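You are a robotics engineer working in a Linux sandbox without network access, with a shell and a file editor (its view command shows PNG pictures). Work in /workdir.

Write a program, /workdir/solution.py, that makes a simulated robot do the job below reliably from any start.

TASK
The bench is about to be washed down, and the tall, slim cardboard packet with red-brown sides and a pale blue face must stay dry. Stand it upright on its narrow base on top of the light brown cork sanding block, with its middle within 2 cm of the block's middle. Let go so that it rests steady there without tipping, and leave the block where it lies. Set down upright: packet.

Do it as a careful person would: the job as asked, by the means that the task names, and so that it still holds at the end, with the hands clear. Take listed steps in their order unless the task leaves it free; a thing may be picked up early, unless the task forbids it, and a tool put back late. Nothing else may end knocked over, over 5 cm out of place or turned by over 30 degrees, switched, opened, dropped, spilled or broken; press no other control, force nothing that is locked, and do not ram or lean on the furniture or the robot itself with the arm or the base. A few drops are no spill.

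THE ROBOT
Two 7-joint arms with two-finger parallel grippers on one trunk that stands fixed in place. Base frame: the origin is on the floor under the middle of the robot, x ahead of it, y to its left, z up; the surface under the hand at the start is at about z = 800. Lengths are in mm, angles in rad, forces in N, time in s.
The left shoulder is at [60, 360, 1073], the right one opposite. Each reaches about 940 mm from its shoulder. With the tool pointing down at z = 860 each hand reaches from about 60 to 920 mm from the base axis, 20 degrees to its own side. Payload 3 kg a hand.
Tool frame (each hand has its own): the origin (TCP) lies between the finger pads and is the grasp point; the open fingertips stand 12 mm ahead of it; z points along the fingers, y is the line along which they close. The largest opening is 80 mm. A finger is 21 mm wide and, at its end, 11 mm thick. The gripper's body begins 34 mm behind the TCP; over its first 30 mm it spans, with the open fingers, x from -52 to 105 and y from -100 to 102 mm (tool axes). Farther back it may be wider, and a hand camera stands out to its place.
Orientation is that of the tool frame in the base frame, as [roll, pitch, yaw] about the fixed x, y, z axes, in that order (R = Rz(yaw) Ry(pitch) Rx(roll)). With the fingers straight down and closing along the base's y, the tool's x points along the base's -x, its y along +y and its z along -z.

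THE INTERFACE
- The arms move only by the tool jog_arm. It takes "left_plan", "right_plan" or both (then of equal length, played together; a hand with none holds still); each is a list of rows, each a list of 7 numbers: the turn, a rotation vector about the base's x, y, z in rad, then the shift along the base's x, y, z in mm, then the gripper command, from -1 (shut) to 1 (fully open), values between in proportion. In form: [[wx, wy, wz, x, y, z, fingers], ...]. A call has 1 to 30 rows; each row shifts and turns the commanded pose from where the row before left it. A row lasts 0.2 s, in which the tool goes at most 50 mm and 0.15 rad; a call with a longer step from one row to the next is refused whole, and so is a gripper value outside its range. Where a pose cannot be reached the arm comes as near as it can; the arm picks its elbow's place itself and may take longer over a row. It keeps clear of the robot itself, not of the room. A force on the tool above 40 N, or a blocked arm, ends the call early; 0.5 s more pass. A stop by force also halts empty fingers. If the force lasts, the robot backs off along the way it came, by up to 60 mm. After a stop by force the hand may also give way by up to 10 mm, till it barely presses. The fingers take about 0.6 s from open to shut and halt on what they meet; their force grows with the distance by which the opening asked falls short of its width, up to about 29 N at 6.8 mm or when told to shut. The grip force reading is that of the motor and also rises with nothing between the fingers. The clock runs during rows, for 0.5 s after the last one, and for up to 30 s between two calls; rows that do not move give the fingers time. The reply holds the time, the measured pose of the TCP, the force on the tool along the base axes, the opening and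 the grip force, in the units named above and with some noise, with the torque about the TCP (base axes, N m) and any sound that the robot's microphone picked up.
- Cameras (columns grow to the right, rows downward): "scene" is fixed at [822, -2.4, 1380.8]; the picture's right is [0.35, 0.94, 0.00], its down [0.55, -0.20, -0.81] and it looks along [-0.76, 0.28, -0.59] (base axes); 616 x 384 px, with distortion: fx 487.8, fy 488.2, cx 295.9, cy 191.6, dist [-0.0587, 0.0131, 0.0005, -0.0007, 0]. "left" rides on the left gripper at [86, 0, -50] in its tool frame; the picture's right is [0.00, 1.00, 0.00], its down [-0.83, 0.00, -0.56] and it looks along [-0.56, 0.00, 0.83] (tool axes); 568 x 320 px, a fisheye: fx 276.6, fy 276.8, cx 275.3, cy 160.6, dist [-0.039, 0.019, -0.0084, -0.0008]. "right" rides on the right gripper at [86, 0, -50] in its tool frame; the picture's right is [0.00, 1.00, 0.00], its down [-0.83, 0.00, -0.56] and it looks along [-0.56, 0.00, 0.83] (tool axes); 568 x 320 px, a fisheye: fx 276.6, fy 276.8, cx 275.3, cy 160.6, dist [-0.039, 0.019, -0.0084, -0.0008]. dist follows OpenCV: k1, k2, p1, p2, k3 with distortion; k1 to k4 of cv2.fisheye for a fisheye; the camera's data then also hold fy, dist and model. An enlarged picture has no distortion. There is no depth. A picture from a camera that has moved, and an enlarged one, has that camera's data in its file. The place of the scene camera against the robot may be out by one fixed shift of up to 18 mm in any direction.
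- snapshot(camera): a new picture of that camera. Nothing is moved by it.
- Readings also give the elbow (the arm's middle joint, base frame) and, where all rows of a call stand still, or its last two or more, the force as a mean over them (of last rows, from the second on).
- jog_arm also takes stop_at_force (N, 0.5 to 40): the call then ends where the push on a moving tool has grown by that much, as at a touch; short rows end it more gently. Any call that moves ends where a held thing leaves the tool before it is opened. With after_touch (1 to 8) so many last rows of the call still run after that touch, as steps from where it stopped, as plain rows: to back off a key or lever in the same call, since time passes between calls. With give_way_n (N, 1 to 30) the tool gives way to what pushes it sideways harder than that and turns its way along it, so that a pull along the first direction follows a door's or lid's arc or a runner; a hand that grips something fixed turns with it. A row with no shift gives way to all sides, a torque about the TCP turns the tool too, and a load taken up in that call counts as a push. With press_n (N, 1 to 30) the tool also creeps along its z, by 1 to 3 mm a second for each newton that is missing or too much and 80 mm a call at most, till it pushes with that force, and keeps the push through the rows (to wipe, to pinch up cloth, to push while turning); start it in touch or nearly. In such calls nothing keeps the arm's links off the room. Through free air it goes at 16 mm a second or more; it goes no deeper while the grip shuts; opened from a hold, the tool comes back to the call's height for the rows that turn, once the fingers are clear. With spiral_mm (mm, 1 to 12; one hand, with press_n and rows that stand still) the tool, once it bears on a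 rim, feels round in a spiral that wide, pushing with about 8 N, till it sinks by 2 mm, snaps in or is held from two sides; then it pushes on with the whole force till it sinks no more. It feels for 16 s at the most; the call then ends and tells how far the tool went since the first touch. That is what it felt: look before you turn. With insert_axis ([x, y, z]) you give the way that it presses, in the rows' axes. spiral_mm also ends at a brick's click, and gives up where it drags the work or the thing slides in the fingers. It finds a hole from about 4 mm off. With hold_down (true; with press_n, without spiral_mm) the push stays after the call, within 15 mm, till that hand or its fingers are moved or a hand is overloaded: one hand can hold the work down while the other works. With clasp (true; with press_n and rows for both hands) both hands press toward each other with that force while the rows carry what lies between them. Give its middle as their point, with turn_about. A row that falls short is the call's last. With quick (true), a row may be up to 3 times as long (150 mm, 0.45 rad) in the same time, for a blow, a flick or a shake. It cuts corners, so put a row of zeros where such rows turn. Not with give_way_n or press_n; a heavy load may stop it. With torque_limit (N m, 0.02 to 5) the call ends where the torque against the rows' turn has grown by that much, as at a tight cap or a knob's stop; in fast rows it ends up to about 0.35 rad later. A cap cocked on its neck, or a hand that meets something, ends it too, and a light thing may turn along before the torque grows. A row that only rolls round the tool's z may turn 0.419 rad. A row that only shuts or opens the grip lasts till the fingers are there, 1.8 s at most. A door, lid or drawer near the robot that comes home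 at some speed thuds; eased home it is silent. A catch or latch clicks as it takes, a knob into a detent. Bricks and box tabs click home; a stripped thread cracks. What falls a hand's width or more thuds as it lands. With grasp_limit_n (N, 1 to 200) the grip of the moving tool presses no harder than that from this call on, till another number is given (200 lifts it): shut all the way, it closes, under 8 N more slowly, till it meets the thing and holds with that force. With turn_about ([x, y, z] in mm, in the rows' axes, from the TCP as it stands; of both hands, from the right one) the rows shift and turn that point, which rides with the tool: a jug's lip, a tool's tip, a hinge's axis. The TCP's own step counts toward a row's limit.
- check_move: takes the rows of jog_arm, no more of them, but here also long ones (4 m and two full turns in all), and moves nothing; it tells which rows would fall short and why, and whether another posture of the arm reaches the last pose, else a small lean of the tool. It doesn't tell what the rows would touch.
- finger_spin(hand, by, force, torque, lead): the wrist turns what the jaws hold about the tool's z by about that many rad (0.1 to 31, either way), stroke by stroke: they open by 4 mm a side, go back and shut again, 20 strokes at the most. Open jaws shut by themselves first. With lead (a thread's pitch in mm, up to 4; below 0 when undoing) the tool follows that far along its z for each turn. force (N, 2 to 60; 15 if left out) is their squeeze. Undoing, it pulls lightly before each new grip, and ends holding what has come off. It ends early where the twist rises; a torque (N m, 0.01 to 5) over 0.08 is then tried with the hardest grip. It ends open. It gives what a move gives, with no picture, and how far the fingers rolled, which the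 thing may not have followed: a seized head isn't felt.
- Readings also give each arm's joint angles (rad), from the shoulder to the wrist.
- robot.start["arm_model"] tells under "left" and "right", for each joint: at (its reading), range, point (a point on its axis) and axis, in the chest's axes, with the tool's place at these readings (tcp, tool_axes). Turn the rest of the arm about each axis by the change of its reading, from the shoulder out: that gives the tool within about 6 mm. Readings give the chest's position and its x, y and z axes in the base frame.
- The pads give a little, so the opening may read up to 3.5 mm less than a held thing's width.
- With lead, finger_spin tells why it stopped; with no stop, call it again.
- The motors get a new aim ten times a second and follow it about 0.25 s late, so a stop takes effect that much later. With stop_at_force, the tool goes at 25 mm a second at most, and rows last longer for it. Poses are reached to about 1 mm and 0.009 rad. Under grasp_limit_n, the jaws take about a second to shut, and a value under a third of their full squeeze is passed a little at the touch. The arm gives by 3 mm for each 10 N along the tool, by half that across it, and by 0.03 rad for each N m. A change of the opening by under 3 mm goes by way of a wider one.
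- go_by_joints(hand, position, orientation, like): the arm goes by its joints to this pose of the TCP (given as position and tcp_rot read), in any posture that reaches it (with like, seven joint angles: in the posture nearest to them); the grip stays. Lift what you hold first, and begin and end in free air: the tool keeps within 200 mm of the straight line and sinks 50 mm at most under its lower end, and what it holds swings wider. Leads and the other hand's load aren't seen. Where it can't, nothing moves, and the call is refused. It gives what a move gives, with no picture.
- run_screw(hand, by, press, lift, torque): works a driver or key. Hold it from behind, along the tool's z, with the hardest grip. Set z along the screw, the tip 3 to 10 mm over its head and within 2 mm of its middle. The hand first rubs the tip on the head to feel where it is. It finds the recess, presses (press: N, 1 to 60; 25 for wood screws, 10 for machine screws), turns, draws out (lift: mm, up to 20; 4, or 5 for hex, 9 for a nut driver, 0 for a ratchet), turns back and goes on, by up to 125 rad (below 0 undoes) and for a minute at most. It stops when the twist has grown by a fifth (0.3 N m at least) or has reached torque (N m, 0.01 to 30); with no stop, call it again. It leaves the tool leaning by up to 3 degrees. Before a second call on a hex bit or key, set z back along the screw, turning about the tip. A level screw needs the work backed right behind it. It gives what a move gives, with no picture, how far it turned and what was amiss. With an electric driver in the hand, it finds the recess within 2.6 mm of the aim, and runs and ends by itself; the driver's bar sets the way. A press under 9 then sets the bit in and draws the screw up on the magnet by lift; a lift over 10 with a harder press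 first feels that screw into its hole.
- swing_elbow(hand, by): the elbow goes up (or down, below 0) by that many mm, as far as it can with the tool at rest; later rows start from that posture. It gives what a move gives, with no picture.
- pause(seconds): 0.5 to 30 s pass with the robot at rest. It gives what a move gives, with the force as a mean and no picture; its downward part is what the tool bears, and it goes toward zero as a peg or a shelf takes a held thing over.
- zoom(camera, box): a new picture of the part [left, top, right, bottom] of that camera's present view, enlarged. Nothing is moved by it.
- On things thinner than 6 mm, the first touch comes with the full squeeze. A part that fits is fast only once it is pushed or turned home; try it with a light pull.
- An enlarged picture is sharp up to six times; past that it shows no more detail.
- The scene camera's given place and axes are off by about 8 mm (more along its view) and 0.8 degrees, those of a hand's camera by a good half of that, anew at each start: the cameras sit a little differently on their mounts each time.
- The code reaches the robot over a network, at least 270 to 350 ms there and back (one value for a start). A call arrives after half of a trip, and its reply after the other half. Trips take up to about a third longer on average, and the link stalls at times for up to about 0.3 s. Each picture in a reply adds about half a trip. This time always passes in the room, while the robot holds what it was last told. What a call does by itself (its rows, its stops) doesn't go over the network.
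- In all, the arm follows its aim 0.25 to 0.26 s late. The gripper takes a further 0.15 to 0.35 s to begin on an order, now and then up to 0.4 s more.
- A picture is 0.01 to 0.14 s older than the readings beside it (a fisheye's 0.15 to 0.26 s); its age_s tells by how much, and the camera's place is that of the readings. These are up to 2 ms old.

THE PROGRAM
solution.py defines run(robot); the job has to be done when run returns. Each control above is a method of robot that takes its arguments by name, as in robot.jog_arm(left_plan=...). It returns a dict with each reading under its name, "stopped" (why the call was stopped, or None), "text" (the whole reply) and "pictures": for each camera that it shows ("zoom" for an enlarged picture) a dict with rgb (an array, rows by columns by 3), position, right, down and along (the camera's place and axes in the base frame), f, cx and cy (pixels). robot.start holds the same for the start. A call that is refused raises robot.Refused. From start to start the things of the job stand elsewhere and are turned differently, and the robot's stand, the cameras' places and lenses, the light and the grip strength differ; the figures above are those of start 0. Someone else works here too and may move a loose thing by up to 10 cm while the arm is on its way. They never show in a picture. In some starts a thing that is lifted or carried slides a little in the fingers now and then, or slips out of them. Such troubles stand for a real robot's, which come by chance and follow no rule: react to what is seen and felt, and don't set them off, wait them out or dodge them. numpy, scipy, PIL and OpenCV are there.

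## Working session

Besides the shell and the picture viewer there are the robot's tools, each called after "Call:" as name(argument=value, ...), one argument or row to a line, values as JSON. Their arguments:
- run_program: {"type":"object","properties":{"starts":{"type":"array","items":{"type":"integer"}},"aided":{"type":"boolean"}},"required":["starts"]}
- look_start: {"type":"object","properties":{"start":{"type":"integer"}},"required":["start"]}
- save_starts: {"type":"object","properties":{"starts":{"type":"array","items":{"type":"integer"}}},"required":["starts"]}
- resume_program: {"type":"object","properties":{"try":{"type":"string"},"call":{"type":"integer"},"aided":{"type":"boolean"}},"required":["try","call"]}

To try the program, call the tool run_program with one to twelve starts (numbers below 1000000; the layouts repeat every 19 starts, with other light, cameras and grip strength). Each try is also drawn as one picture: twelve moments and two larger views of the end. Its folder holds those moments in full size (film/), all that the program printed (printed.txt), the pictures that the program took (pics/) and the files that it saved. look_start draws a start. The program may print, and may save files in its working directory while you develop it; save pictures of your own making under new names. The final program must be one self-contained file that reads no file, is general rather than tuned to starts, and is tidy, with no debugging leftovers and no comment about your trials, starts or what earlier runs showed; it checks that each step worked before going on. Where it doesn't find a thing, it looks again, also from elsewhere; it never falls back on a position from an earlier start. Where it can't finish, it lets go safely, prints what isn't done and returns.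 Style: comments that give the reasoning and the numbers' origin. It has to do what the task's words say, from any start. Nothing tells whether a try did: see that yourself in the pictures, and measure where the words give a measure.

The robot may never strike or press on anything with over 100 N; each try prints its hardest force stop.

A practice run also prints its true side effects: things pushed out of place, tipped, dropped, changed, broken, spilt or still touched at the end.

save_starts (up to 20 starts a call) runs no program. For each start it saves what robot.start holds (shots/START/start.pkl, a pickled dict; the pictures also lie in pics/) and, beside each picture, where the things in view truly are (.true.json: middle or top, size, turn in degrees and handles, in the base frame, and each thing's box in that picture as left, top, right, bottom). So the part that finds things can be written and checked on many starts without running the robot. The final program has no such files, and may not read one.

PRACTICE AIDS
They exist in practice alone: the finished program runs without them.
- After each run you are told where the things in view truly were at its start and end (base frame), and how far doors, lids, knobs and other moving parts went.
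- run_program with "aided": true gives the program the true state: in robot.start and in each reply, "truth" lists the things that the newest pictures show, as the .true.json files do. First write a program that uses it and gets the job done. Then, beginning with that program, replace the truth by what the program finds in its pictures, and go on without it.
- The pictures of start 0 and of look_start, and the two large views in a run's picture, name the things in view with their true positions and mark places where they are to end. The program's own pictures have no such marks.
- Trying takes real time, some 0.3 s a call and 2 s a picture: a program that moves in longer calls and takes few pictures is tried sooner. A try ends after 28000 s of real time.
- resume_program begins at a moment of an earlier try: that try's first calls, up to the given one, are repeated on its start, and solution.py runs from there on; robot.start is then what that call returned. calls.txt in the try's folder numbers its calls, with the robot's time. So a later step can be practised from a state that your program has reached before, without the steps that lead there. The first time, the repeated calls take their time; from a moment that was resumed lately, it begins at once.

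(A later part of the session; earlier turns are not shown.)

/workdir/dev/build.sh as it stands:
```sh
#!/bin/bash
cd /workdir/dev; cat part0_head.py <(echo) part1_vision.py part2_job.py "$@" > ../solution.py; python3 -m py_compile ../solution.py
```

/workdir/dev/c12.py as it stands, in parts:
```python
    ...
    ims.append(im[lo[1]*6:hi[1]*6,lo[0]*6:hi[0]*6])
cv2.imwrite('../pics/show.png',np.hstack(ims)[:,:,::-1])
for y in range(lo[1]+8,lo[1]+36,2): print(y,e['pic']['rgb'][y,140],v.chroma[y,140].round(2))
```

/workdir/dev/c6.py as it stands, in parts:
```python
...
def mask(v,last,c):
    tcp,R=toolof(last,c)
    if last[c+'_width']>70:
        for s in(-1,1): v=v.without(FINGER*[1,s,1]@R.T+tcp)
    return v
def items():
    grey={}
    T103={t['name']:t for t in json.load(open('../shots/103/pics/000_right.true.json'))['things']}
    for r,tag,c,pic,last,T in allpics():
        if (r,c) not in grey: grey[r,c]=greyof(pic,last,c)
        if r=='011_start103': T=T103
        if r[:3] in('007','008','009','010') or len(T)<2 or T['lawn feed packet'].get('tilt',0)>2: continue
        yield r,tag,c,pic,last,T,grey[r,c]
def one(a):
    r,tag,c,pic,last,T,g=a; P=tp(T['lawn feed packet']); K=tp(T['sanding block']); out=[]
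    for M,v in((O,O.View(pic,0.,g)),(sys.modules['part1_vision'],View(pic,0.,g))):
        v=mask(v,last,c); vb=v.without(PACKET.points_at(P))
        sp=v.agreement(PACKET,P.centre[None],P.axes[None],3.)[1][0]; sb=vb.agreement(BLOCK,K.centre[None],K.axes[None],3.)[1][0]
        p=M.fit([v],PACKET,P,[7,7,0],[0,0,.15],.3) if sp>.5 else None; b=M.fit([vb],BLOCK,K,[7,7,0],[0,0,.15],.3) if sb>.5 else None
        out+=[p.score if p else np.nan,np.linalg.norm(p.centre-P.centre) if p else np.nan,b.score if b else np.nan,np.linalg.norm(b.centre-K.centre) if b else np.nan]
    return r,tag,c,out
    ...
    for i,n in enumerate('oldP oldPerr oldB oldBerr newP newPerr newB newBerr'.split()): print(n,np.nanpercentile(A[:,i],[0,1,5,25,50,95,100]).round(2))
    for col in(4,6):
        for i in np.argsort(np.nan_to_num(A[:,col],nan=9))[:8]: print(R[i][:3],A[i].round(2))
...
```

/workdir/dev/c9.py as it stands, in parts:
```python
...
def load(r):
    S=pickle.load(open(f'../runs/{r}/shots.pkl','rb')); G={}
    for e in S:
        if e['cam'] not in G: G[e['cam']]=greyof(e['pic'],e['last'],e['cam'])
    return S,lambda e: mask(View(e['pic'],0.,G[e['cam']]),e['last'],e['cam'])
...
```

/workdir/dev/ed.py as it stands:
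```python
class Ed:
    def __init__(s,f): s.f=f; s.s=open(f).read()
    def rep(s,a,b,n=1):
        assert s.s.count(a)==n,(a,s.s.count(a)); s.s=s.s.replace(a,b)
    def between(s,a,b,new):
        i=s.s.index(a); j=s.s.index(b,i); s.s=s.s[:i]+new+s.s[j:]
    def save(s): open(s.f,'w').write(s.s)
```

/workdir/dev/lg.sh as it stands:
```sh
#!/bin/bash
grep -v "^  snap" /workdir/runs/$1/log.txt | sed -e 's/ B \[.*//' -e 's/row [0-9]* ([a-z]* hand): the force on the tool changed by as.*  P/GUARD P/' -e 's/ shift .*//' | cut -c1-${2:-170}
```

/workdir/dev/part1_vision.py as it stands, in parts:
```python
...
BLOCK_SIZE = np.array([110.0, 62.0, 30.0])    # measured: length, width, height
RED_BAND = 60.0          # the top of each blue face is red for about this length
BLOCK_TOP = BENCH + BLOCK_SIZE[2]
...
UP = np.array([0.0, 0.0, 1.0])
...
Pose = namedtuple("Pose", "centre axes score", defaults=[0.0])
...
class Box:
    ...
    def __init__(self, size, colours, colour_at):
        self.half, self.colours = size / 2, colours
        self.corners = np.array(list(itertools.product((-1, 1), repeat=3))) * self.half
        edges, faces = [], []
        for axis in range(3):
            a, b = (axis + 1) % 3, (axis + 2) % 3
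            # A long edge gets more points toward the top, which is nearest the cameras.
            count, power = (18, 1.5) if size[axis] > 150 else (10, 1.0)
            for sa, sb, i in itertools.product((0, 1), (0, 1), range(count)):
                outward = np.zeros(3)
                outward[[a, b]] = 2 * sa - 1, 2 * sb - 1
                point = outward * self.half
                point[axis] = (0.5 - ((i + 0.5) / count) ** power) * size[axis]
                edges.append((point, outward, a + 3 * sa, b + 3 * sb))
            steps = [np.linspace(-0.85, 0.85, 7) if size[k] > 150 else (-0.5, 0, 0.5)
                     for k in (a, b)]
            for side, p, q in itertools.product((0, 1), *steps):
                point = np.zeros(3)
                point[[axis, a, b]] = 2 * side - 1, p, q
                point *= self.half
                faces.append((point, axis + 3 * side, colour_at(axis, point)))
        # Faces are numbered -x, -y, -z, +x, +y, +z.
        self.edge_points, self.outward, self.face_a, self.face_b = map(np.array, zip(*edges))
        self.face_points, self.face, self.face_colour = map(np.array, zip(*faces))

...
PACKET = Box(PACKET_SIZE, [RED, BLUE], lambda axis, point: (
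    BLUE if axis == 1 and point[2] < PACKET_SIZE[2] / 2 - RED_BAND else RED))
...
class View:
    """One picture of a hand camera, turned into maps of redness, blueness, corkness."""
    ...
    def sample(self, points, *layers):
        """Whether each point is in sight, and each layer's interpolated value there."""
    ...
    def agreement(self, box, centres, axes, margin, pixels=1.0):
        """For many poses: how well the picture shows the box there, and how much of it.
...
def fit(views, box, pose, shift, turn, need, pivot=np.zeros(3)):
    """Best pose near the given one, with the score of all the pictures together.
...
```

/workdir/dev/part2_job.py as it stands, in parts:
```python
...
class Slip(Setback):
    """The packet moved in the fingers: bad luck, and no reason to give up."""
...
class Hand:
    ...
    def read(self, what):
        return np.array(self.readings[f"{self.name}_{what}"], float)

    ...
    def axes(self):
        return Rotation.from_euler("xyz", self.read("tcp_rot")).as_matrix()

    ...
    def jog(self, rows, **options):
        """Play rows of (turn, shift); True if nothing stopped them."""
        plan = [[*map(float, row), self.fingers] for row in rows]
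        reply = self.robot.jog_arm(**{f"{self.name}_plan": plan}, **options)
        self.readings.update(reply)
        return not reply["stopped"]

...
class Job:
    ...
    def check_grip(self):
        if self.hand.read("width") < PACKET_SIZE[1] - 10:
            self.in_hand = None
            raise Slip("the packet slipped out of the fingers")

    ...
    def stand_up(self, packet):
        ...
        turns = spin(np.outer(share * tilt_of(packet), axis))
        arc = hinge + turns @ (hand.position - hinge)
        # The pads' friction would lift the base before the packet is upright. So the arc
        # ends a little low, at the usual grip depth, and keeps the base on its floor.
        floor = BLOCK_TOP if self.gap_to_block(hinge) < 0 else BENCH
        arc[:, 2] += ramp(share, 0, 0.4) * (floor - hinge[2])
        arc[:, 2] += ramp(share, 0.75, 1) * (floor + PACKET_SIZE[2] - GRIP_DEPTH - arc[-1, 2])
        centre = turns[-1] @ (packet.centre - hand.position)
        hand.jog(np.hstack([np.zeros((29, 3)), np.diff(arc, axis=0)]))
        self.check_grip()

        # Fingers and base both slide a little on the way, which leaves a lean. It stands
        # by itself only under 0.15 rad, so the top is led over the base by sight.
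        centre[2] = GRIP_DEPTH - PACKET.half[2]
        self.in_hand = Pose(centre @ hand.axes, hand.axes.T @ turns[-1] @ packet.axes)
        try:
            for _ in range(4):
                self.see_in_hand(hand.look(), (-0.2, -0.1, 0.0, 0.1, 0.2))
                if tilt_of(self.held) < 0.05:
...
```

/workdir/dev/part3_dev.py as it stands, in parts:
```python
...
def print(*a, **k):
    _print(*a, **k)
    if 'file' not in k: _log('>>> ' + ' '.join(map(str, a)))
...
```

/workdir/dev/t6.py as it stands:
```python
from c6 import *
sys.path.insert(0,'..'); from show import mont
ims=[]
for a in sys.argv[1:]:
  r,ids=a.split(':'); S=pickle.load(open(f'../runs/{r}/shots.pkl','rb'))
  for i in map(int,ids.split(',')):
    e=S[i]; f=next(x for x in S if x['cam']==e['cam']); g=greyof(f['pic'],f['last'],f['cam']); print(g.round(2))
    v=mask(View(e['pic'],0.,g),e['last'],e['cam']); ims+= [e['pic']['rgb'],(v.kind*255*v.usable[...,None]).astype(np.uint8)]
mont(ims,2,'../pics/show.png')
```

Call:
run_program(
  starts=[28,29,30,31],
  aided=true,
)

```text
start 28: the program ran to its end; ended at 179 s after 67 calls; force stops 0; side effects: none; picture: runs/017_start28/film.png
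truly, at the start (base frame, mm): lawn feed packet middle [394.0, 55.0, 931.0], turned -71.0 degrees; sanding block middle [479.0, -145.0, 815.0], turned 70.0 degrees; measuring tape middle [799.0, 189.0, 817.0], slid to 44.0 (shut 0.0, open 50.0); measuring tape middle [781.0, 143.0, 817.0], slid to 50.0 (shut 0.0, open 50.0); eraser middle [682.0, 425.0, 806.0], turned -155.0 degrees; tape measure middle [842.0, 227.0, 817.0], turned -111.0 degrees; measuring tape middle [763.0, 96.0, 817.0], slid to 50.0 (shut 0.0, open 50.0); tape release button middle [869.0, 204.0, 817.0], slid to -0.0 (shut 0.0, open 3.0); measuring tape middle [745.0, 49.0, 817.0], slid to 50.0 (shut 0.0, open 50.0); twisted wire middle [900.0, -194.0, 840.0]
truly, at the end (base frame, mm): lawn feed packet middle [478.0, -146.0, 961.0], turned -108.0 degrees; sanding block middle [479.0, -145.0, 815.0], turned 70.0 degrees
truly, parts that move: measuring tape slides from 0 (shut) to 50 (open) mm: 44 at the start, 44 to 50 on the way, 50 at the end; tape release button slides from 0 (shut) to 3 (open) mm: -0 at the start, -0 to -0 on the way, -0 at the end; measuring tape hook slides from 0 (shut) to 50 (open) mm: 50 at the start, 50 to 50 on the way, 50 at the end; roller wheel turns from 0 (shut) to 360 (open) degrees: -0.2 at the start, -0.2 to -0.2 on the way, -0.2 at the end; spray bottle trigger turns from 0 (shut) to 20 (open) degrees: -0 at the start, -0 to -0 on the way, -0 at the end
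toppled 1 [0.95 0.33 0.  ]
Done: the packet stands on the block, 2 mm from its middle.

start 29: the program ran to its end; ended at 179 s after 68 calls; force stops 0; side effects: none; picture: runs/017_start29/film.png
truly, at the start (base frame, mm): lawn feed packet middle [314.0, 111.0, 931.0], turned 104.0 degrees; sanding block middle [300.0, -40.0, 815.0], turned 25.0 degrees; measuring tape hook middle [720.0, -59.0, 817.0], slid to 50.0 (shut 0.0, open 50.0); measuring tape middle [745.0, -1.0, 817.0], slid to 50.0 (shut 0.0, open 50.0); measuring tape middle [763.0, 46.0, 817.0], slid to 50.0 (shut 0.0, open 50.0); eraser middle [613.0, 375.0, 806.0], turned -155.0 degrees; twisted wire middle [900.0, -245.0, 840.0]; pencil middle [688.0, 425.0, 804.0], turned 172.0 degrees; measuring tape middle [781.0, 92.0, 817.0], slid to 50.0 (shut 0.0, open 50.0); paint brush middle [663.0, 490.0, 808.0], turned 4.0 degrees; sponge middle [493.0, 490.0, 816.0]; measuring tape middle [799.0, 139.0, 817.0], slid to 44.0 (shut 0.0, open 50.0); tape measure middle [842.0, 176.0, 817.0], turned -111.0 degrees; tape release button middle [869.0, 153.0, 817.0], slid to -0.0 (shut 0.0, open 3.0); beeswax block middle [603.0, 575.0, 811.0], turned -168.0 degrees
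truly, at the end (base frame, mm): lawn feed packet middle [298.0, -40.0, 961.0], turned 24.0 degrees; sanding block middle [300.0, -40.0, 815.0], turned 25.0 degrees
truly, parts that move: measuring tape hook slides from 0 (shut) to 50 (open) mm: 50 at the start, 50 to 50 on the way, 50 at the end; measuring tape slides from 0 (shut) to 50 (open) mm: 50 at the start, 0 to 50 on the way, 50 at the end; tape release button slides from 0 (shut) to 3 (open) mm: -0 at the start, -0 to -0 on the way, -0 at the end; roller wheel turns from 0 (shut) to 360 (open) degrees: -0.2 at the start, -0.2 to -0.2 on the way, -0.2 at the end; spray bottle trigger turns from 0 (shut) to 20 (open) degrees: -0 at the start, -0 to -0 on the way, -0 at the end
toppled 1 [ 0.97  0.24 -0.  ]
Done: the packet stands on the block, 2 mm from its middle.

start 30: the program ran to its end; ended at 413 s after 137 calls; force stops 0; side effects: feed packet tipped; picture: runs/017_start30/film.png
truly, at the start (base frame, mm): lawn feed packet middle [487.0, 335.0, 931.0], turned -168.0 degrees; sanding block middle [365.0, -16.0, 815.0], turned -40.0 degrees; measuring tape hook middle [720.0, 41.0, 817.0], slid to 50.0 (shut 0.0, open 50.0); measuring tape middle [745.0, 99.0, 817.0], slid to 50.0 (shut 0.0, open 50.0); sponge middle [540.0, 590.0, 816.0]; spray bottle trigger middle [513.0, 802.0, 1025.0], turned to -0.0 degrees (shut 0.0, open 20.0); eraser middle [660.0, 475.0, 806.0], turned -155.0 degrees; measuring tape middle [763.0, 146.0, 817.0], slid to 50.0 (shut 0.0, open 50.0)
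truly, at the end (base frame, mm): lawn feed packet middle [519.0, 182.0, 820.0], turned -168.0 degrees; sanding block middle [365.0, -16.0, 815.0], turned -40.0 degrees; measuring tape hook middle [720.0, 41.0, 817.0], slid to 50.0 (shut 0.0, open 50.0); measuring tape middle [745.0, 99.0, 817.0], slid to 50.0 (shut 0.0, open 50.0); measuring tape middle [763.0, 146.0, 817.0], slid to 50.0 (shut 0.0, open 50.0); measuring tape middle [781.0, 193.0, 817.0], slid to 50.0 (shut 0.0, open 50.0)
truly, parts that move: measuring tape hook slides from 0 (shut) to 50 (open) mm: 50 at the start, 50 to 50 on the way, 50 at the end; measuring tape slides from 0 (shut) to 50 (open) mm: 50 at the start, 0 to 50 on the way, 50 at the end; spray bottle trigger turns from 0 (shut) to 20 (open) degrees: -0 at the start, -0 to -0 on the way, -0 at the end; tape release button slides from 0 (shut) to 3 (open) mm: -0 at the start, -0 to -0 on the way, -0 at the end
toppled 1 [ 0.21 -0.98  0.  ]
Setback: the fallen packet is not where it was.
Setback: the fallen packet is not where it was.
Setback: the fallen packet is not where it was.
Setback: the fallen packet is not where it was.
Setback: the fallen packet is not where it was.
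Setback: the fallen packet is not where it was.
Setback: the fallen packet is not where it was.
Setback: the fallen packet is not where it was.
Not done: the packet is not known to stand on the block (the fallen packet is not where it was).

start 31: the program ran to its end; ended at 167 s after 66 calls; force stops 0; side effects: none; picture: runs/017_start31/film.png
truly, at the start (base frame, mm): lawn feed packet middle [401.0, 9.0, 931.0], turned 71.0 degrees; sanding block middle [477.0, -253.0, 815.0], turned -132.0 degrees
truly, at the end (base frame, mm): lawn feed packet middle [475.0, -253.0, 961.0], turned 48.0 degrees; sanding block middle [477.0, -253.0, 815.0], turned -132.0 degrees
truly, parts that move: measuring tape hook slides from 0 (shut) to 50 (open) mm: 50 at the start, 50 to 50 on the way, 50 at the end; measuring tape slides from 0 (shut) to 50 (open) mm: 50 at the start, 44 to 50 on the way, 50 at the end; spray bottle trigger turns from 0 (shut) to 20 (open) degrees: -0 at the start, -0 to -0 on the way, -0 at the end; tape release button slides from 0 (shut) to 3 (open) mm: -0 at the start, -0 to -0 on the way, -0 at the end
toppled 1 [ 0.95 -0.33 -0.  ]
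Done: the packet stands on the block, 4 mm from its middle.
```

```bash
cd /workdir/dev; sed -n '/toppled/,$p' ../runs/017_start30/log.txt | sed -e 's/ shift .*//' -e 's/ B \[.*//' | cut -c1-140 | head -24; python3 t6.py 017_start30:0,1,2,3
```

```text
>>> toppled 1 [ 0.21 -0.98  0.  ]
26.8 survey/post/turn_toward l [339.6, 259.7, 1370.8] F[0.4, 0.3, -0.3] w79.9   P [519, 182, 820] -168 90
29.9 survey/post/turn_toward r [340.3, -259.1, 1370.3] F[-0.1, -1.9, 0.2] w80.1   P [519, 182, 820] -168 90
  snap0 left survey
  snap1 right survey
    find_standing: [534. 636. 931.] yaw 10 tilt 0.0 s=0.43 (0.5s)
    find_lying: [511. 190. 820.] yaw 11 tilt 90.0 s=0.87 (13.0s)
    find_block: True [353. -22. 815.] yaw 139 tilt 0.0 s=0.96 (1.2s)
48.7 employ/post/turn_toward r [341.1, -560.0, 1296.9] F[0.4, 0.4, -0.2] w80.1   P [519, 182, 820] -168 90
51.5 g/tell_ends/turn_toward l [511.4, 191.1, 1169.2] F[-0.3, 0.5, -0.5] w79.9   P [519, 182, 820] -168 90
53.8 stand_up/g/tell_ends l [421.5, 171.9, 1070.3] F[0.7, -0.3, -0.3] w79.9   P [519, 182, 820] -168 90
  snap2 left stand_up/g/tell_ends
    tell_ends: [512. 177. 818.] top toward [ 0.2  -0.98  0.01] (0.7s)
59.2 stand_up/grip_end/turn_toward l [534.1, 69.4, 1068.8] F[-0.7, -0.6, 0.0] w79.9   P [519, 182, 820] -168 90
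  snap3 left stand_up/grip_end
62.5 stand_up/grip_end/turn_toward l [530.6, 81.1, 955.9] F[0.8, 0.0, -0.4] w79.9   P [519, 182, 820] -168 90
  snap4 left stand_up/grip_end
65.3 stand_up/grip_end/turn_toward l [536.2, 80.3, 907.0] F[0.4, 1.0, 0.1] w79.9   P [519, 182, 820] -168 90
  snap5 left stand_up/grip_end
>>> Setback: the fallen packet is not where it was.
71.0 recover/rise l [533.6, 78.9, 1170.7] F[-0.4, 0.1, -0.3] w79.9   P [519, 182, 820] -168 90
72.2 recover/set_fingers l [533.6, 78.8, 1170.6] F[0.5, 0.5, -0.3] w79.9   P [519, 182, 820] -168 90
76.1 survey/post/turn_toward l [342.4, 260.7, 1368.2] F[-0.3, -0.2, 0.2] w79.9   P [519, 182, 820] -168 90
79.2 survey/post/turn_toward r [340.0, -260.4, 1374.4] F[-1.4, 0.3, -0.1] w80.1   P [519, 182, 820] -168 90
[0.03 0.04]
[-0.04 -0.02]
[0.03 0.04]
[0.03 0.04]
```

View /workdir/pics/show.png

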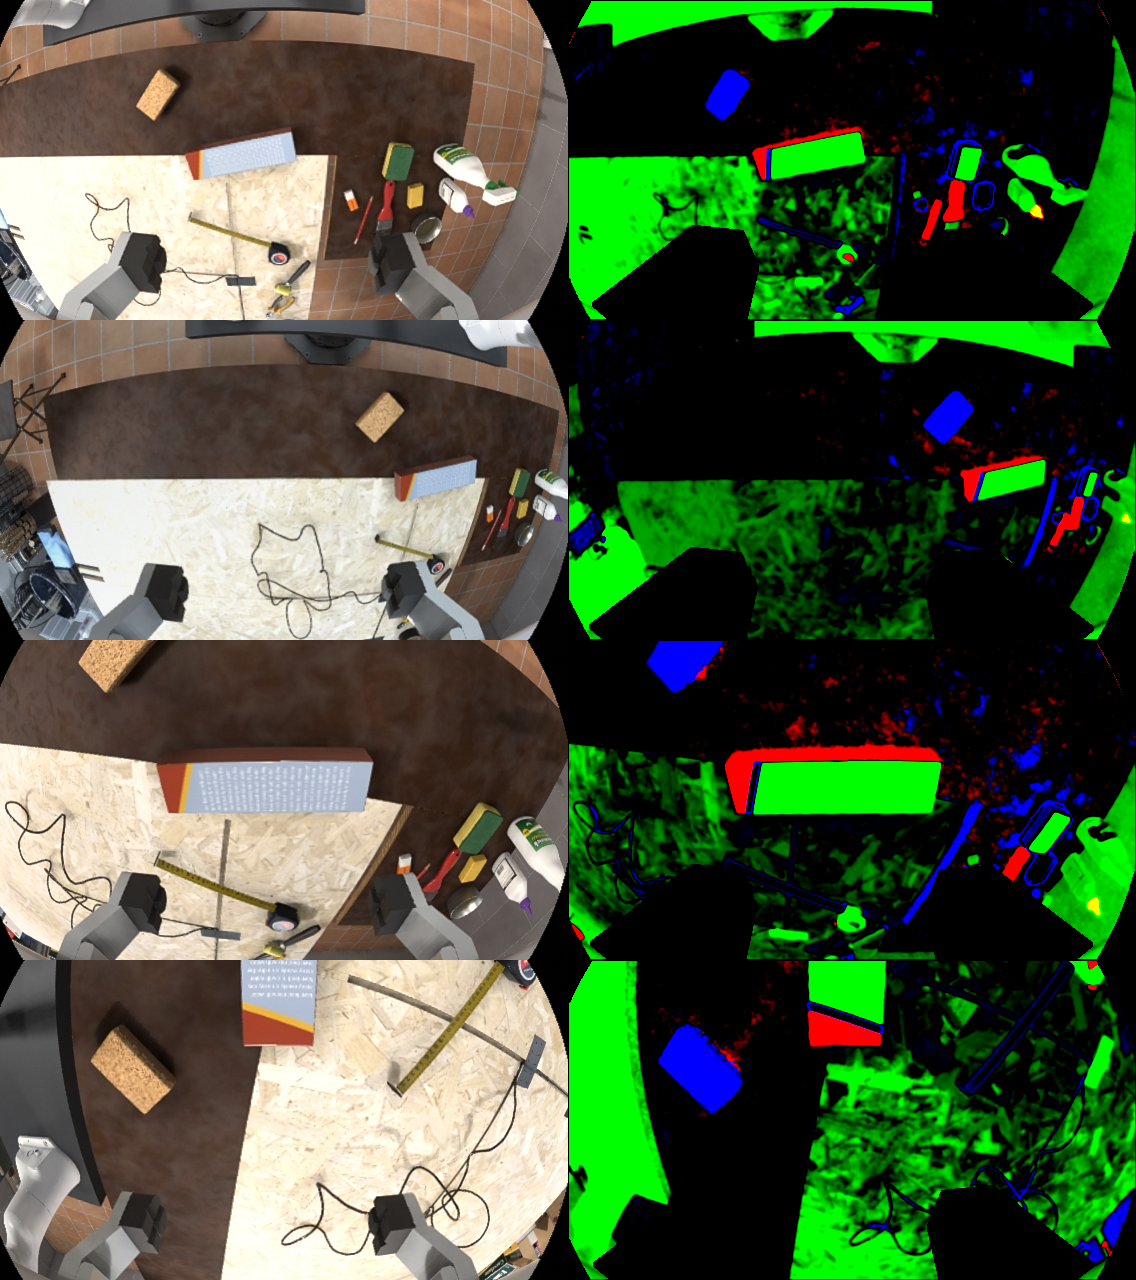

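```bash
cd /workdir/dev; cat > c14.py <<'E'
from c9 import *
sys.path.insert(0,'..'); from show import mont
# unwrap wide faces from well-seen pictures
ims=[]; n=0
for r,tag,c,pic,last,T,g in items():
    P=tp(T['lawn feed packet']); v=mask(View(pic,0.,g),last,c)
    eye=P.axes.T@(v.eye-P.centre)
    if not r.startswith('shot') or abs(eye[1])/np.linalg.norm(eye)<.35 or np.linalg.norm(eye)>450: continue
    if v.agreement(PACKET,P.centre[None],P.axes[None],3.)[1][0]<.9: continue
    p=fit([v],PACKET,P,[6,6,5],[.01,.01,.05],.3)
    X,Z=np.meshgrid(np.arange(-37,38),np.arange(131,-131,-1)); pts=np.c_[X.ravel(),np.full(X.size,20*np.sign(eye[1])),Z.ravel()]@p.axes.T+p.centre
    im=v.sample(pts,pic['rgb'].astype(float))[1].reshape(*X.shape,3).astype(np.uint8)
    im=cv2.resize(im,None,fx=2,fy=2)
    for d in range(20,260,20): im[2*d,:8]=(0,255,0)
    cv2.putText(im,f"{np.sign(eye[1]):+.0f}",(50,500),0,.7,(0,0,0),2); ims.append(im)
    if len(ims)>=10: break
cv2.imwrite('../pics/show.png',np.hstack(ims)[:,:,::-1])
S,V=load('017_start30'); T=S[3]['T']['lawn feed packet']
top=np.array([.21,-.98,0]); top/=np.linalg.norm(top); A=np.c_[np.cross(UP,top),UP,top]; print(np.linalg.det(A))
for i in(3,4,5):
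    v=V(S[i]); p=fit([v],PACKET,Pose(np.array(T['centre']),A),[6,6,6],[.04]*3,.3,np.array([0,0,110.])); print(i,p.centre.round(),p.score,v.agreement(PACKET,p.centre[None],p.axes[None],3.,3.))
E
python3 c14.py
```

```text
1.0000000000000002
3 [512. 190. 825.] 0.8182395483663643 (array([0.81823955]), array([0.5]))
4 [513. 189. 820.] 0.8191032783051262 (array([0.81910328]), array([0.53571429]))
5 [513. 188. 820.] 0.70350258110656 (array([0.70350258]), array([0.53571429]))
```

View /workdir/pics/show.png

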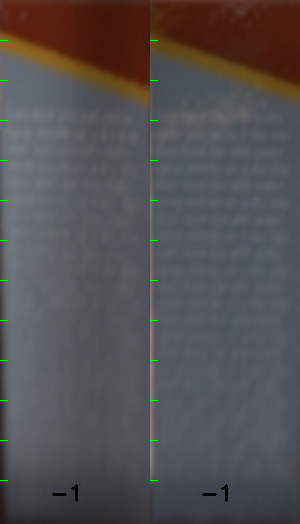

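```bash
cd /workdir/dev; python3 - <<'E'
from ed import Ed
e=Ed('c14.py')
e.rep("if not r.startswith('shot') or abs(eye[1])/np.linalg.norm(eye)<.35 or np.linalg.norm(eye)>450: continue","if eye[1]/np.linalg.norm(eye)<.25 or np.linalg.norm(eye)>560 or r==globals().get('lr'): continue")
e.rep("<.9: continue","<.8: continue\n    lr=r")
e.s=e.s[:e.s.index("S,V=load")]
e.save()
E
python3 c14.py
```

```text
(no output)
```

View /workdir/pics/show.png

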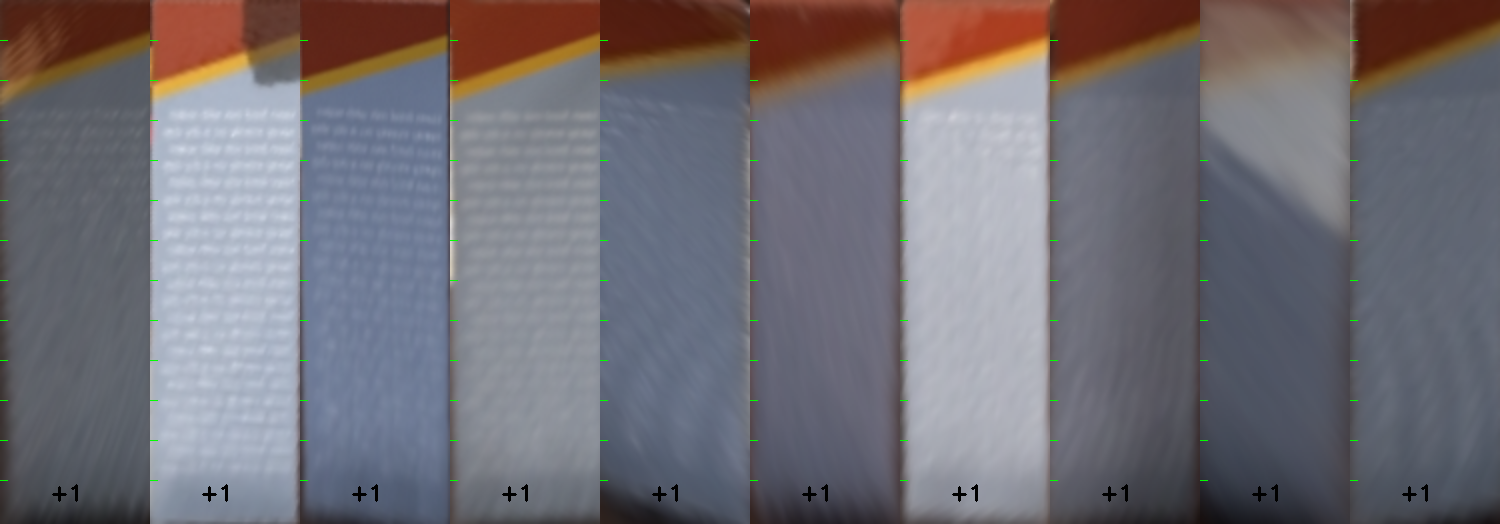

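```bash
cd /workdir/dev; cp part1_vision.py old1b.py; python3 - <<'E'
from ed import Ed
e=Ed('part1_vision.py')
e.rep("RED_BAND = 60.0          # the top of each blue face is red for about this length","RED_BAND = 32.0                               # measured: red top of each blue face, mean length")
e.rep("np.linspace(-0.85, 0.85, 7)","np.linspace(-0.88, 0.88, 7)")
e.save()
e=Ed('c6.py')
e.rep("sp=v.agreement(PACKET,","sp=v.agreement(M.PACKET,"); e.rep("M.fit([v],PACKET,","M.fit([v],M.PACKET,"); e.rep("if sb>.5 else None","if 0 else None"); e.rep("[::2]","[::3]"); e.rep("for col in(4,6)","for col in(4,)")
e.rep("if r[:3] in('007','008','009','010')","if r[:3] in('007','008','009','010','017')")
e.save()
E
python3 c6.py 2>&1 | grep -v -e Warn -e "nan nan nan" -e "return"; ./build.sh part3_dev.py part4_topple.py
```

```text
331
oldP [0.73 0.76 0.81 0.91 0.95 0.99 1.  ]
oldPerr [ 0.59  0.97  1.43  3.29  4.77 11.7  14.85]
newP [0.78 0.8  0.83 0.92 0.95 0.99 1.  ]
newPerr [ 0.64  1.02  1.44  3.29  4.66 11.53 15.05]
('004_start10', 'lifted', 'left') [ 0.78 11.28   nan   nan  0.78 11.21   nan   nan]
('016_start73', '20:survey', 'left') [ 0.76 11.3    nan   nan  0.78 11.56   nan   nan]
('004_start13', 'above', 'right') [0.8  4.98  nan  nan 0.79 4.78  nan  nan]
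('006_start35', '84:pick', 'right') [0.82 5.91  nan  nan 0.8  6.11  nan  nan]
('006_start35', '102:survey', 'right') [ 0.73 14.85   nan   nan  0.8  12.19   nan   nan]
('006_start16', '56:survey', 'left') [ 0.79 10.01   nan   nan  0.81  8.78   nan   nan]
('006_start35', '24:survey', 'left') [0.8  6.01  nan  nan 0.81 5.18  nan  nan]
('006_start35', '129:pick', 'right') [0.82 5.27  nan  nan 0.81 5.22  nan  nan]

('011_start103', '0:survey', 'left') [0.94 5.94  nan  nan 0.96 5.86  nan  nan]
```

Call:
run_program(
  starts=[30,32,33,34],
  aided=true,
)

```text
start 30: the program ran to its end; ended at 183 s after 71 calls; force stops 0; side effects: none; picture: runs/018_start30/film.png
truly, at the start (base frame, mm): lawn feed packet middle [487.0, 335.0, 931.0], turned -168.0 degrees; sanding block middle [365.0, -16.0, 815.0], turned -40.0 degrees; measuring tape hook middle [720.0, 41.0, 817.0], slid to 50.0 (shut 0.0, open 50.0); measuring tape middle [745.0, 99.0, 817.0], slid to 50.0 (shut 0.0, open 50.0); sponge middle [540.0, 590.0, 816.0]; spray bottle trigger middle [513.0, 802.0, 1025.0], turned to -0.0 degrees (shut 0.0, open 20.0); eraser middle [660.0, 475.0, 806.0], turned -155.0 degrees; measuring tape middle [763.0, 146.0, 817.0], slid to 50.0 (shut 0.0, open 50.0)
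truly, at the end (base frame, mm): lawn feed packet middle [364.0, -15.0, 961.0], turned 140.0 degrees; sanding block middle [365.0, -16.0, 815.0], turned -40.0 degrees
truly, parts that move: measuring tape hook slides from 0 (shut) to 50 (open) mm: 50 at the start, 50 to 50 on the way, 50 at the end; measuring tape slides from 0 (shut) to 50 (open) mm: 50 at the start, 0 to 50 on the way, 50 at the end; spray bottle trigger turns from 0 (shut) to 20 (open) degrees: -0 at the start, -0 to -0 on the way, -0 at the end; tape release button slides from 0 (shut) to 3 (open) mm: -0 at the start, -0 to -0 on the way, -0 at the end
toppled 1 [ 0.21 -0.98  0.  ]
Done: the packet stands on the block, 4 mm from its middle.

start 32: the program ran to its end; ended at 338 s after 135 calls; force stops 0; side effects: none; picture: runs/018_start32/film.png
truly, at the start (base frame, mm): lawn feed packet middle [329.0, -100.0, 931.0], turned -56.0 degrees; sanding block middle [320.0, -4.0, 815.0], turned -10.0 degrees; measuring tape middle [713.0, 46.0, 817.0], slid to 50.0 (shut 0.0, open 50.0); measuring tape middle [695.0, -1.0, 817.0], slid to 50.0 (shut 0.0, open 50.0); measuring tape middle [731.0, 93.0, 817.0], slid to 50.0 (shut 0.0, open 50.0); measuring tape hook middle [670.0, -59.0, 817.0], slid to 50.0 (shut 0.0, open 50.0); measuring tape middle [749.0, 139.0, 817.0], slid to 44.0 (shut 0.0, open 50.0); tape measure middle [792.0, 177.0, 817.0], turned -111.0 degrees; tape release button middle [819.0, 154.0, 817.0], slid to -0.0 (shut 0.0, open 3.0); eraser middle [639.0, 375.0, 806.0], turned -155.0 degrees; twisted wire middle [850.0, -244.0, 840.0]
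truly, at the end (base frame, mm): lawn feed packet middle [319.0, 20.0, 961.0], turned 7.0 degrees; sanding block middle [320.0, 20.0, 815.0], turned 7.0 degrees
truly, parts that move: measuring tape slides from 0 (shut) to 50 (open) mm: 50 at the start, 44 to 50 on the way, 50 at the end; measuring tape hook slides from 0 (shut) to 50 (open) mm: 50 at the start, 50 to 50 on the way, 50 at the end; tape release button slides from 0 (shut) to 3 (open) mm: -0 at the start, -0 to -0 on the way, -0 at the end; roller wheel turns from 0 (shut) to 360 (open) degrees: -0.2 at the start, -0.2 to -0.2 on the way, -0.2 at the end
toppled 1 [0.83 0.56 0.  ]
Setback: the packet is not to be seen between the fingers.
Setback: the packet is not to be seen between the fingers.
Done: the packet stands on the block, 1 mm from its middle.

start 33: the program ran to its end; ended at 453 s after 189 calls; force stops 0; side effects: none; picture: runs/018_start33/film.png
truly, at the start (base frame, mm): lawn feed packet middle [491.0, 197.0, 931.0], turned -164.0 degrees; sanding block middle [404.0, -93.0, 815.0], turned -58.0 degrees; measuring tape hook middle [720.0, -9.0, 817.0], slid to 50.0 (shut 0.0, open 50.0)
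truly, at the end (base frame, mm): lawn feed packet middle [403.0, -90.0, 961.0], turned 121.0 degrees; sanding block middle [404.0, -93.0, 815.0], turned -58.0 degrees
truly, parts that move: measuring tape hook slides from 0 (shut) to 50 (open) mm: 50 at the start, 50 to 50 on the way, 50 at the end; measuring tape slides from 0 (shut) to 50 (open) mm: 50 at the start, 0 to 50 on the way, 50 at the end; tape release button slides from 0 (shut) to 3 (open) mm: -0 at the start, -0 to -0 on the way, -0 at the end
toppled 1 [ 0.28 -0.96  0.  ]
Setback: the packet is not to be seen between the fingers.
Setback: the fallen packet is not where it was.
Setback: the packet slipped out of the fingers.
Setback: the packet slipped out of the fingers.
Setback: the packet slipped out of the fingers.
Setback: the packet slipped out of the fingers.
Done: the packet stands on the block, 2 mm from its middle.

start 34: the program ran to its end; ended at 359 s after 133 calls; force stops 0; side effects: none; picture: runs/018_start34/film.png
truly, at the start (base frame, mm): lawn feed packet middle [291.0, 58.0, 931.0], turned -118.0 degrees; sanding block middle [454.0, -44.0, 815.0], turned 92.0 degrees
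truly, at the end (base frame, mm): lawn feed packet middle [453.0, -46.0, 961.0], turned -89.0 degrees; sanding block middle [454.0, -44.0, 815.0], turned 92.0 degrees
truly, parts that move: measuring tape slides from 0 (shut) to 50 (open) mm: 50 at the start, 0 to 50 on the way, 50 at the end; measuring tape hook slides from 0 (shut) to 50 (open) mm: 50 at the start, 50 to 50 on the way, 50 at the end; spray bottle trigger turns from 0 (shut) to 20 (open) degrees: -0 at the start, -0 to -0 on the way, -0 at the end
toppled 0 [ 0.47  0.88 -0.  ]
Setback: the packet slipped out of the fingers.
Setback: the packet slipped out of the fingers.
Setback: the packet slipped out of the fingers.
Done: the packet stands on the block, 6 mm from its middle.
```

```bash
cd /workdir/dev; for s in 32 33 34; do echo == $s; sed -n '/toppled/,$p' ../runs/018_start$s/log.txt | grep -B3 ">>> Setback" | sed -e 's/row [0-9]* ([a-z]* hand): the force on the tool changed by as.*  P/GUARD P/' -e 's/ shift .*//' -e 's/ B \[.*//' -e 's/ F\[[^]]*\]//' | cut -c1-135; done
```

```text
== 32
  snap7 left stand_up
96.0 stand_up/let_go/set_fingers l [523.1, 44.5, 913.3] w79.7   P [455, -8, 820] -53 90
99.1 stand_up/let_go/rise l [523.8, 44.6, 998.5] w79.7   P [455, -8, 820] -53 90
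>>> Setback: the packet is not to be seen between the fingers.
--
  snap15 left stand_up
170.4 stand_up/let_go/set_fingers l [523.7, 44.8, 909.9] w79.6   P [453, -8, 820] -53 90
173.5 stand_up/let_go/rise l [523.4, 45.0, 994.6] w79.6   P [453, -8, 820] -53 90
>>> Setback: the packet is not to be seen between the fingers.
== 33
  snap7 left stand_up
96.0 stand_up/let_go/set_fingers l [553.4, -34.1, 902.6] w80.1   P [533, 46, 820] -165 90
99.1 stand_up/let_go/rise l [553.4, -34.2, 988.1] w80.1   P [533, 46, 820] -165 90
>>> Setback: the packet is not to be seen between the fingers.
--
  snap13 left stand_up/grip_end
141.8 stand_up/grip_end/turn_toward l [563.5, -54.3, 878.5] w80.1   P [514, 129, 820] -166 90
  snap14 left stand_up/grip_end
>>> Setback: the fallen packet is not where it was.
--
  snap29 left pick
    see_in_hand: rel [  1.    1.6 103. ] base [472. 289. 803.] tilt 0.7
260.4 pick l [475.6, 286.1, 1082.9] w0.1   P [476, 293, 931] -163 1
>>> Setback: the packet slipped out of the fingers.
--
    see_in_hand: rel [ -0.4   0.5 102.1] base [472. 293. 847.] tilt 1.1
    find_block: True [397. -89. 815.] yaw 121 tilt 0.0 s=0.99 (0.3s)
301.4 deliver/bring l [474.0, 193.4, 1080.7] w0.0 row 9 (left hand): the held thing left the tool; the comman  P [476, 262, 931] -170 0
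>>> Setback: the packet slipped out of the fingers.
--
  snap42 left pick
    see_in_hand: rel [  2.7   1.  107.4] base [473. 264. 798.] tilt 1.1
338.9 pick l [475.4, 262.0, 1082.4] w0.0 row 7 (left hand): the held thing left the tool; the comman  P [474, 262, 931] -170 0
>>> Setback: the packet slipped out of the fingers.
--
    see_in_hand: rel [  2.1   1.4 105.9] base [471. 265. 844.] tilt 0.8
    find_block: True [400. -87. 815.] yaw 118 tilt 0.0 s=0.98 (0.2s)
379.4 deliver/bring l [473.9, 108.7, 1083.2] w0.0 row 13 (left hand): the held thing left the tool; the comma  P [474, 178, 931] 171 0
>>> Setback: the packet slipped out of the fingers.
== 34
66.0 stand_up/grip_end l [421.7, 309.0, 859.0] w80.3   P [371, 212, 837] 62 90
71.1 stand_up/grip_end/set_fingers l [421.8, 308.6, 859.1] w40.1   P [371, 212, 837] -57 90
73.8 stand_up l [395.7, 262.8, 960.7] w23.5 row 10 (left hand): the held thing left the tool; the comma  P [369, 206, 837] 63 90
>>> Setback: the packet slipped out of the fingers.
--
134.2 stand_up/grip_end l [418.2, 302.9, 859.9] w80.0   P [369, 206, 837] 63 90
139.1 stand_up/grip_end/set_fingers l [418.2, 302.9, 859.5] w40.0   P [369, 206, 837] -61 90
142.5 stand_up l [379.4, 226.1, 994.2] w23.1 row 14 (left hand): the held thing left the tool; the comma  P [363, 195, 837] 63 90
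>>> Setback: the packet slipped out of the fingers.
--
192.4 stand_up/grip_end l [413.2, 292.7, 858.1] w79.4   P [363, 195, 837] 63 90
196.8 stand_up/grip_end/set_fingers l [413.2, 292.8, 858.2] w40.0   P [363, 195, 837] -27 90
199.9 stand_up l [380.9, 230.5, 977.3] w26.5 row 12 (left hand): the held thing left the tool; the comma  P [358, 185, 837] 62 90
>>> Setback: the packet slipped out of the fingers.
```

```bash
cd /workdir/dev; for s in 32 33; do echo == $s; sed -n '/tell_ends: /,/>>> Setback/p' ../runs/018_start$s/log.txt | head -19| sed -e 's/row [0-9]* ([a-z]* hand): the force on the tool changed by as.*  P/GUARD P/' -e 's/ shift .*//' | grep -v snap | cut -c1-215; done; grep -c . ../runs/018_start32/calls.txt; grep "^9[0-9]\|^8[0-9]" ../runs/018_start32/log.txt | cut -c1-260 | head -3
```

```text
== 32
    tell_ends: [470.  -8. 818.] top toward [ 0.82  0.57 -0.05] (0.7s)
57.2 stand_up/grip_end/turn_toward l [560.9, 56.0, 1061.9] F[0.5, -0.7, 1.1] w79.6   P [457, -8, 820] -52 90 B [320, 20, 815] 7
60.5 stand_up/grip_end/turn_toward l [541.9, 69.2, 965.9] F[-0.7, 0.7, -0.2] w79.6   P [457, -8, 820] -52 90 B [320, 20, 815] 7
63.4 stand_up/grip_end/turn_toward l [541.9, 67.4, 906.4] F[0.5, 0.0, -0.3] w79.6   P [457, -8, 820] -52 90 B [320, 20, 815] 7
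66.1 stand_up/grip_end/turn_toward l [541.5, 65.7, 876.0] F[-0.4, 0.6, -0.8] w79.6   P [457, -8, 820] -52 90 B [320, 20, 815] 7
68.8 stand_up/grip_end l [540.4, 66.2, 864.9] F[0.0, 0.5, -0.3] w79.6   P [457, -8, 820] -52 90 B [320, 20, 815] 7
70.9 stand_up/grip_end l [540.7, 66.5, 851.7] F[0.3, 0.0, -0.2] w79.6 GUARD P [457, -8, 820] -52 90 B [320, 20, 815] 7
72.6 stand_up/grip_end l [540.4, 66.7, 851.6] F[-2.0, 1.4, 4.2] w79.7   P [457, -8, 820] -52 90 B [320, 20, 815] 7
74.4 stand_up/grip_end l [542.6, 64.1, 862.4] F[-0.2, 0.3, -0.4] w79.9   P [457, -8, 820] -52 90 B [320, 20, 815] 7
76.4 stand_up/grip_end l [544.2, 63.9, 852.2] F[0.3, 0.1, -1.3] w79.9 GUARD P [457, -8, 820] -52 90 B [320, 20, 815] 7
78.0 stand_up/grip_end l [543.3, 64.5, 851.9] F[-1.2, 0.7, 4.7] w79.5   P [457, -8, 820] -52 90 B [320, 20, 815] 7
79.9 stand_up/grip_end l [545.3, 60.1, 863.1] F[0.2, 0.0, 0.5] w80.1   P [457, -8, 820] -52 90 B [320, 20, 815] 7
83.2 stand_up/grip_end l [545.3, 61.1, 821.2] F[-1.6, -0.3, 0.4] w80.1   P [457, -8, 820] -52 90 B [320, 20, 815] 7
85.3 stand_up/grip_end/set_fingers l [545.0, 61.5, 821.4] F[0.0, -0.1, 4.7] w75.0   P [457, -8, 820] -52 90 B [320, 20, 815] 7
87.9 stand_up l [523.0, 44.4, 914.1] F[-0.8, 0.6, 0.5] w63.2 row 9 (left hand): the held thing left the tool; the comman  P [455, -8, 820] -53 90 B [320, 20, 815] 7
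== 33
    tell_ends: [531.  48. 822.] top toward [ 0.29 -0.96 -0.04] (0.6s)
50.7 stand_up/grip_end/turn_toward l [561.6, -57.2, 1066.5] F[1.1, -0.4, 1.1] w79.7   P [533, 46, 820] -164 90 B [404, -93, 815] -58
53.9 stand_up/grip_end/turn_toward l [568.1, -56.6, 966.4] F[0.0, 1.0, -0.7] w79.7   P [533, 46, 820] -164 90 B [404, -93, 815] -58
56.6 stand_up/grip_end/turn_toward l [563.9, -58.5, 910.3] F[0.1, 0.7, -0.2] w79.7   P [533, 46, 820] -164 90 B [404, -93, 815] -58
59.3 stand_up/grip_end/turn_toward l [562.2, -55.2, 878.5] F[-0.9, -0.5, 0.1] w79.7   P [533, 46, 820] -164 90 B [404, -93, 815] -58
61.9 stand_up/grip_end l [564.4, -53.8, 868.4] F[0.6, 0.3, 0.1] w79.7   P [533, 46, 820] -164 90 B [404, -93, 815] -58
64.0 stand_up/grip_end l [564.1, -54.2, 851.9] F[-0.2, 1.0, -0.1] w79.7 GUARD P [533, 46, 820] -164 90 B [404, -93, 815] -58
65.7 stand_up/grip_end l [564.6, -54.5, 851.6] F[-1.9, 2.8, 8.2] w79.7   P [533, 45, 820] -164 90 B [404, -93, 815] -58
67.7 stand_up/grip_end l [561.0, -55.8, 865.1] F[0.2, 0.4, 0.6] w79.7   P [533, 45, 820] -164 90 B [404, -93, 815] -58
70.3 stand_up/grip_end l [557.8, -55.6, 836.2] F[0.0, 0.8, -1.1] w79.7 GUARD P [532, 45, 820] -165 90 B [404, -93, 815] -58
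72.0 stand_up/grip_end l [559.0, -54.9, 834.2] F[0.7, -1.3, -0.1] w79.7   P [532, 45, 820] -165 90 B [404, -93, 815] -58
74.4 stand_up/grip_end l [565.6, -57.0, 870.2] F[-0.9, 0.2, 0.6] w79.7   P [532, 45, 820] -165 90 B [404, -93, 815] -58
76.7 stand_up/grip_end l [563.9, -54.0, 852.0] F[0.6, -0.6, -0.2] w79.7 GUARD P [532, 45, 820] -165 90 B [404, -93, 815] -58
78.3 stand_up/grip_end l [563.5, -55.0, 851.8] F[-1.2, 2.2, 5.1] w79.7   P [532, 45, 820] -165 90 B [404, -93, 815] -58
80.3 stand_up/grip_end l [559.9, -55.4, 865.1] F[0.1, 0.0, 0.1] w79.7   P [532, 45, 820] -165 90 B [404, -93, 815] -58
135
83.2 stand_up/grip_end l [545.3, 61.1, 821.2] F[-1.6, -0.3, 0.4] w80.1   P [457, -8, 820] -52 90 B [320, 20, 815] 7
85.3 stand_up/grip_end/set_fingers l [545.0, 61.5, 821.4] F[0.0, -0.1, 4.7] w75.0   P [457, -8, 820] -52 90 B [320, 20, 815] 7
87.9 stand_up l [523.0, 44.4, 914.1] F[-0.8, 0.6, 0.5] w63.2 row 9 (left hand): the held thing left the tool; the comman  P [455, -8, 820] -53 90 B [320, 20, 815] 7
```

```bash
cd /workdir/dev; python3 - <<'E'
from ed import Ed
e=Ed('part2_job.py')
e.rep('''        hand.jog(np.hstack([np.zeros((29, 3)), np.diff(arc, axis=0)]))
        self.check_grip()
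''','''        width = hand.read("width")
        hand.jog(np.hstack([np.zeros((29, 3)), np.diff(arc, axis=0)]))
        if hand.read("width") < width - 5:
            raise Slip("the fallen packet slipped out of the fingers")
''')
e.save()
E
sed -n '/snap9 /,/snap14 /p' ../runs/018_start33/log.txt | grep -v post/ | cut -c1-150; python3 t6.py 018_start33:11,12,13,14
```

```text
  snap9 right survey
    find_standing: [520. 655. 931.] yaw 146 tilt 0.0 s=0.33 (0.8s)
    find_lying: [525.  47. 813.] yaw 17 tilt 91.0 s=0.89 (6.1s)
    find_block: True [400. -89. 815.] yaw 122 tilt 0.0 s=0.97 (0.3s)
125.6 g/tell_ends/turn_toward l [526.5, 47.4, 1171.1] F[-0.2, -1.0, 0.3] w80.1   P [533, 46, 820] -165 90 B [404, -93, 815] -58
127.8 stand_up/g/tell_ends l [437.1, 21.3, 1068.4] F[0.0, -0.1, 0.1] w80.1   P [533, 46, 820] -165 90 B [404, -93, 815] -58
  snap10 left stand_up/g/tell_ends
    tell_ends: [530.  49. 820.] top toward [ 0.28 -0.96 -0.03] (0.7s)
133.2 stand_up/grip_end/turn_toward l [562.1, -54.9, 1068.4] F[0.3, 0.2, -0.3] w80.1   P [533, 46, 820] -165 90 B [404, -93, 815] -58
  snap11 left stand_up/grip_end
136.4 stand_up/grip_end/turn_toward l [564.0, -54.5, 965.7] F[-0.3, -0.2, 0.3] w80.1   P [533, 46, 820] -165 90 B [404, -93, 815] -58
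  snap12 left stand_up/grip_end
139.2 stand_up/grip_end/turn_toward l [563.4, -59.0, 908.9] F[-0.6, 0.0, -0.9] w80.1   P [533, 46, 820] -165 90 B [404, -93, 815] -58
  snap13 left stand_up/grip_end
141.8 stand_up/grip_end/turn_toward l [563.5, -54.3, 878.5] F[-0.2, -0.2, 0.3] w80.1   P [514, 129, 820] -166 90 B [404, -93, 815] -58
  snap14 left stand_up/grip_end
[-0.05 -0.06]
[-0.05 -0.06]
[-0.05 -0.06]
[-0.05 -0.06]
```

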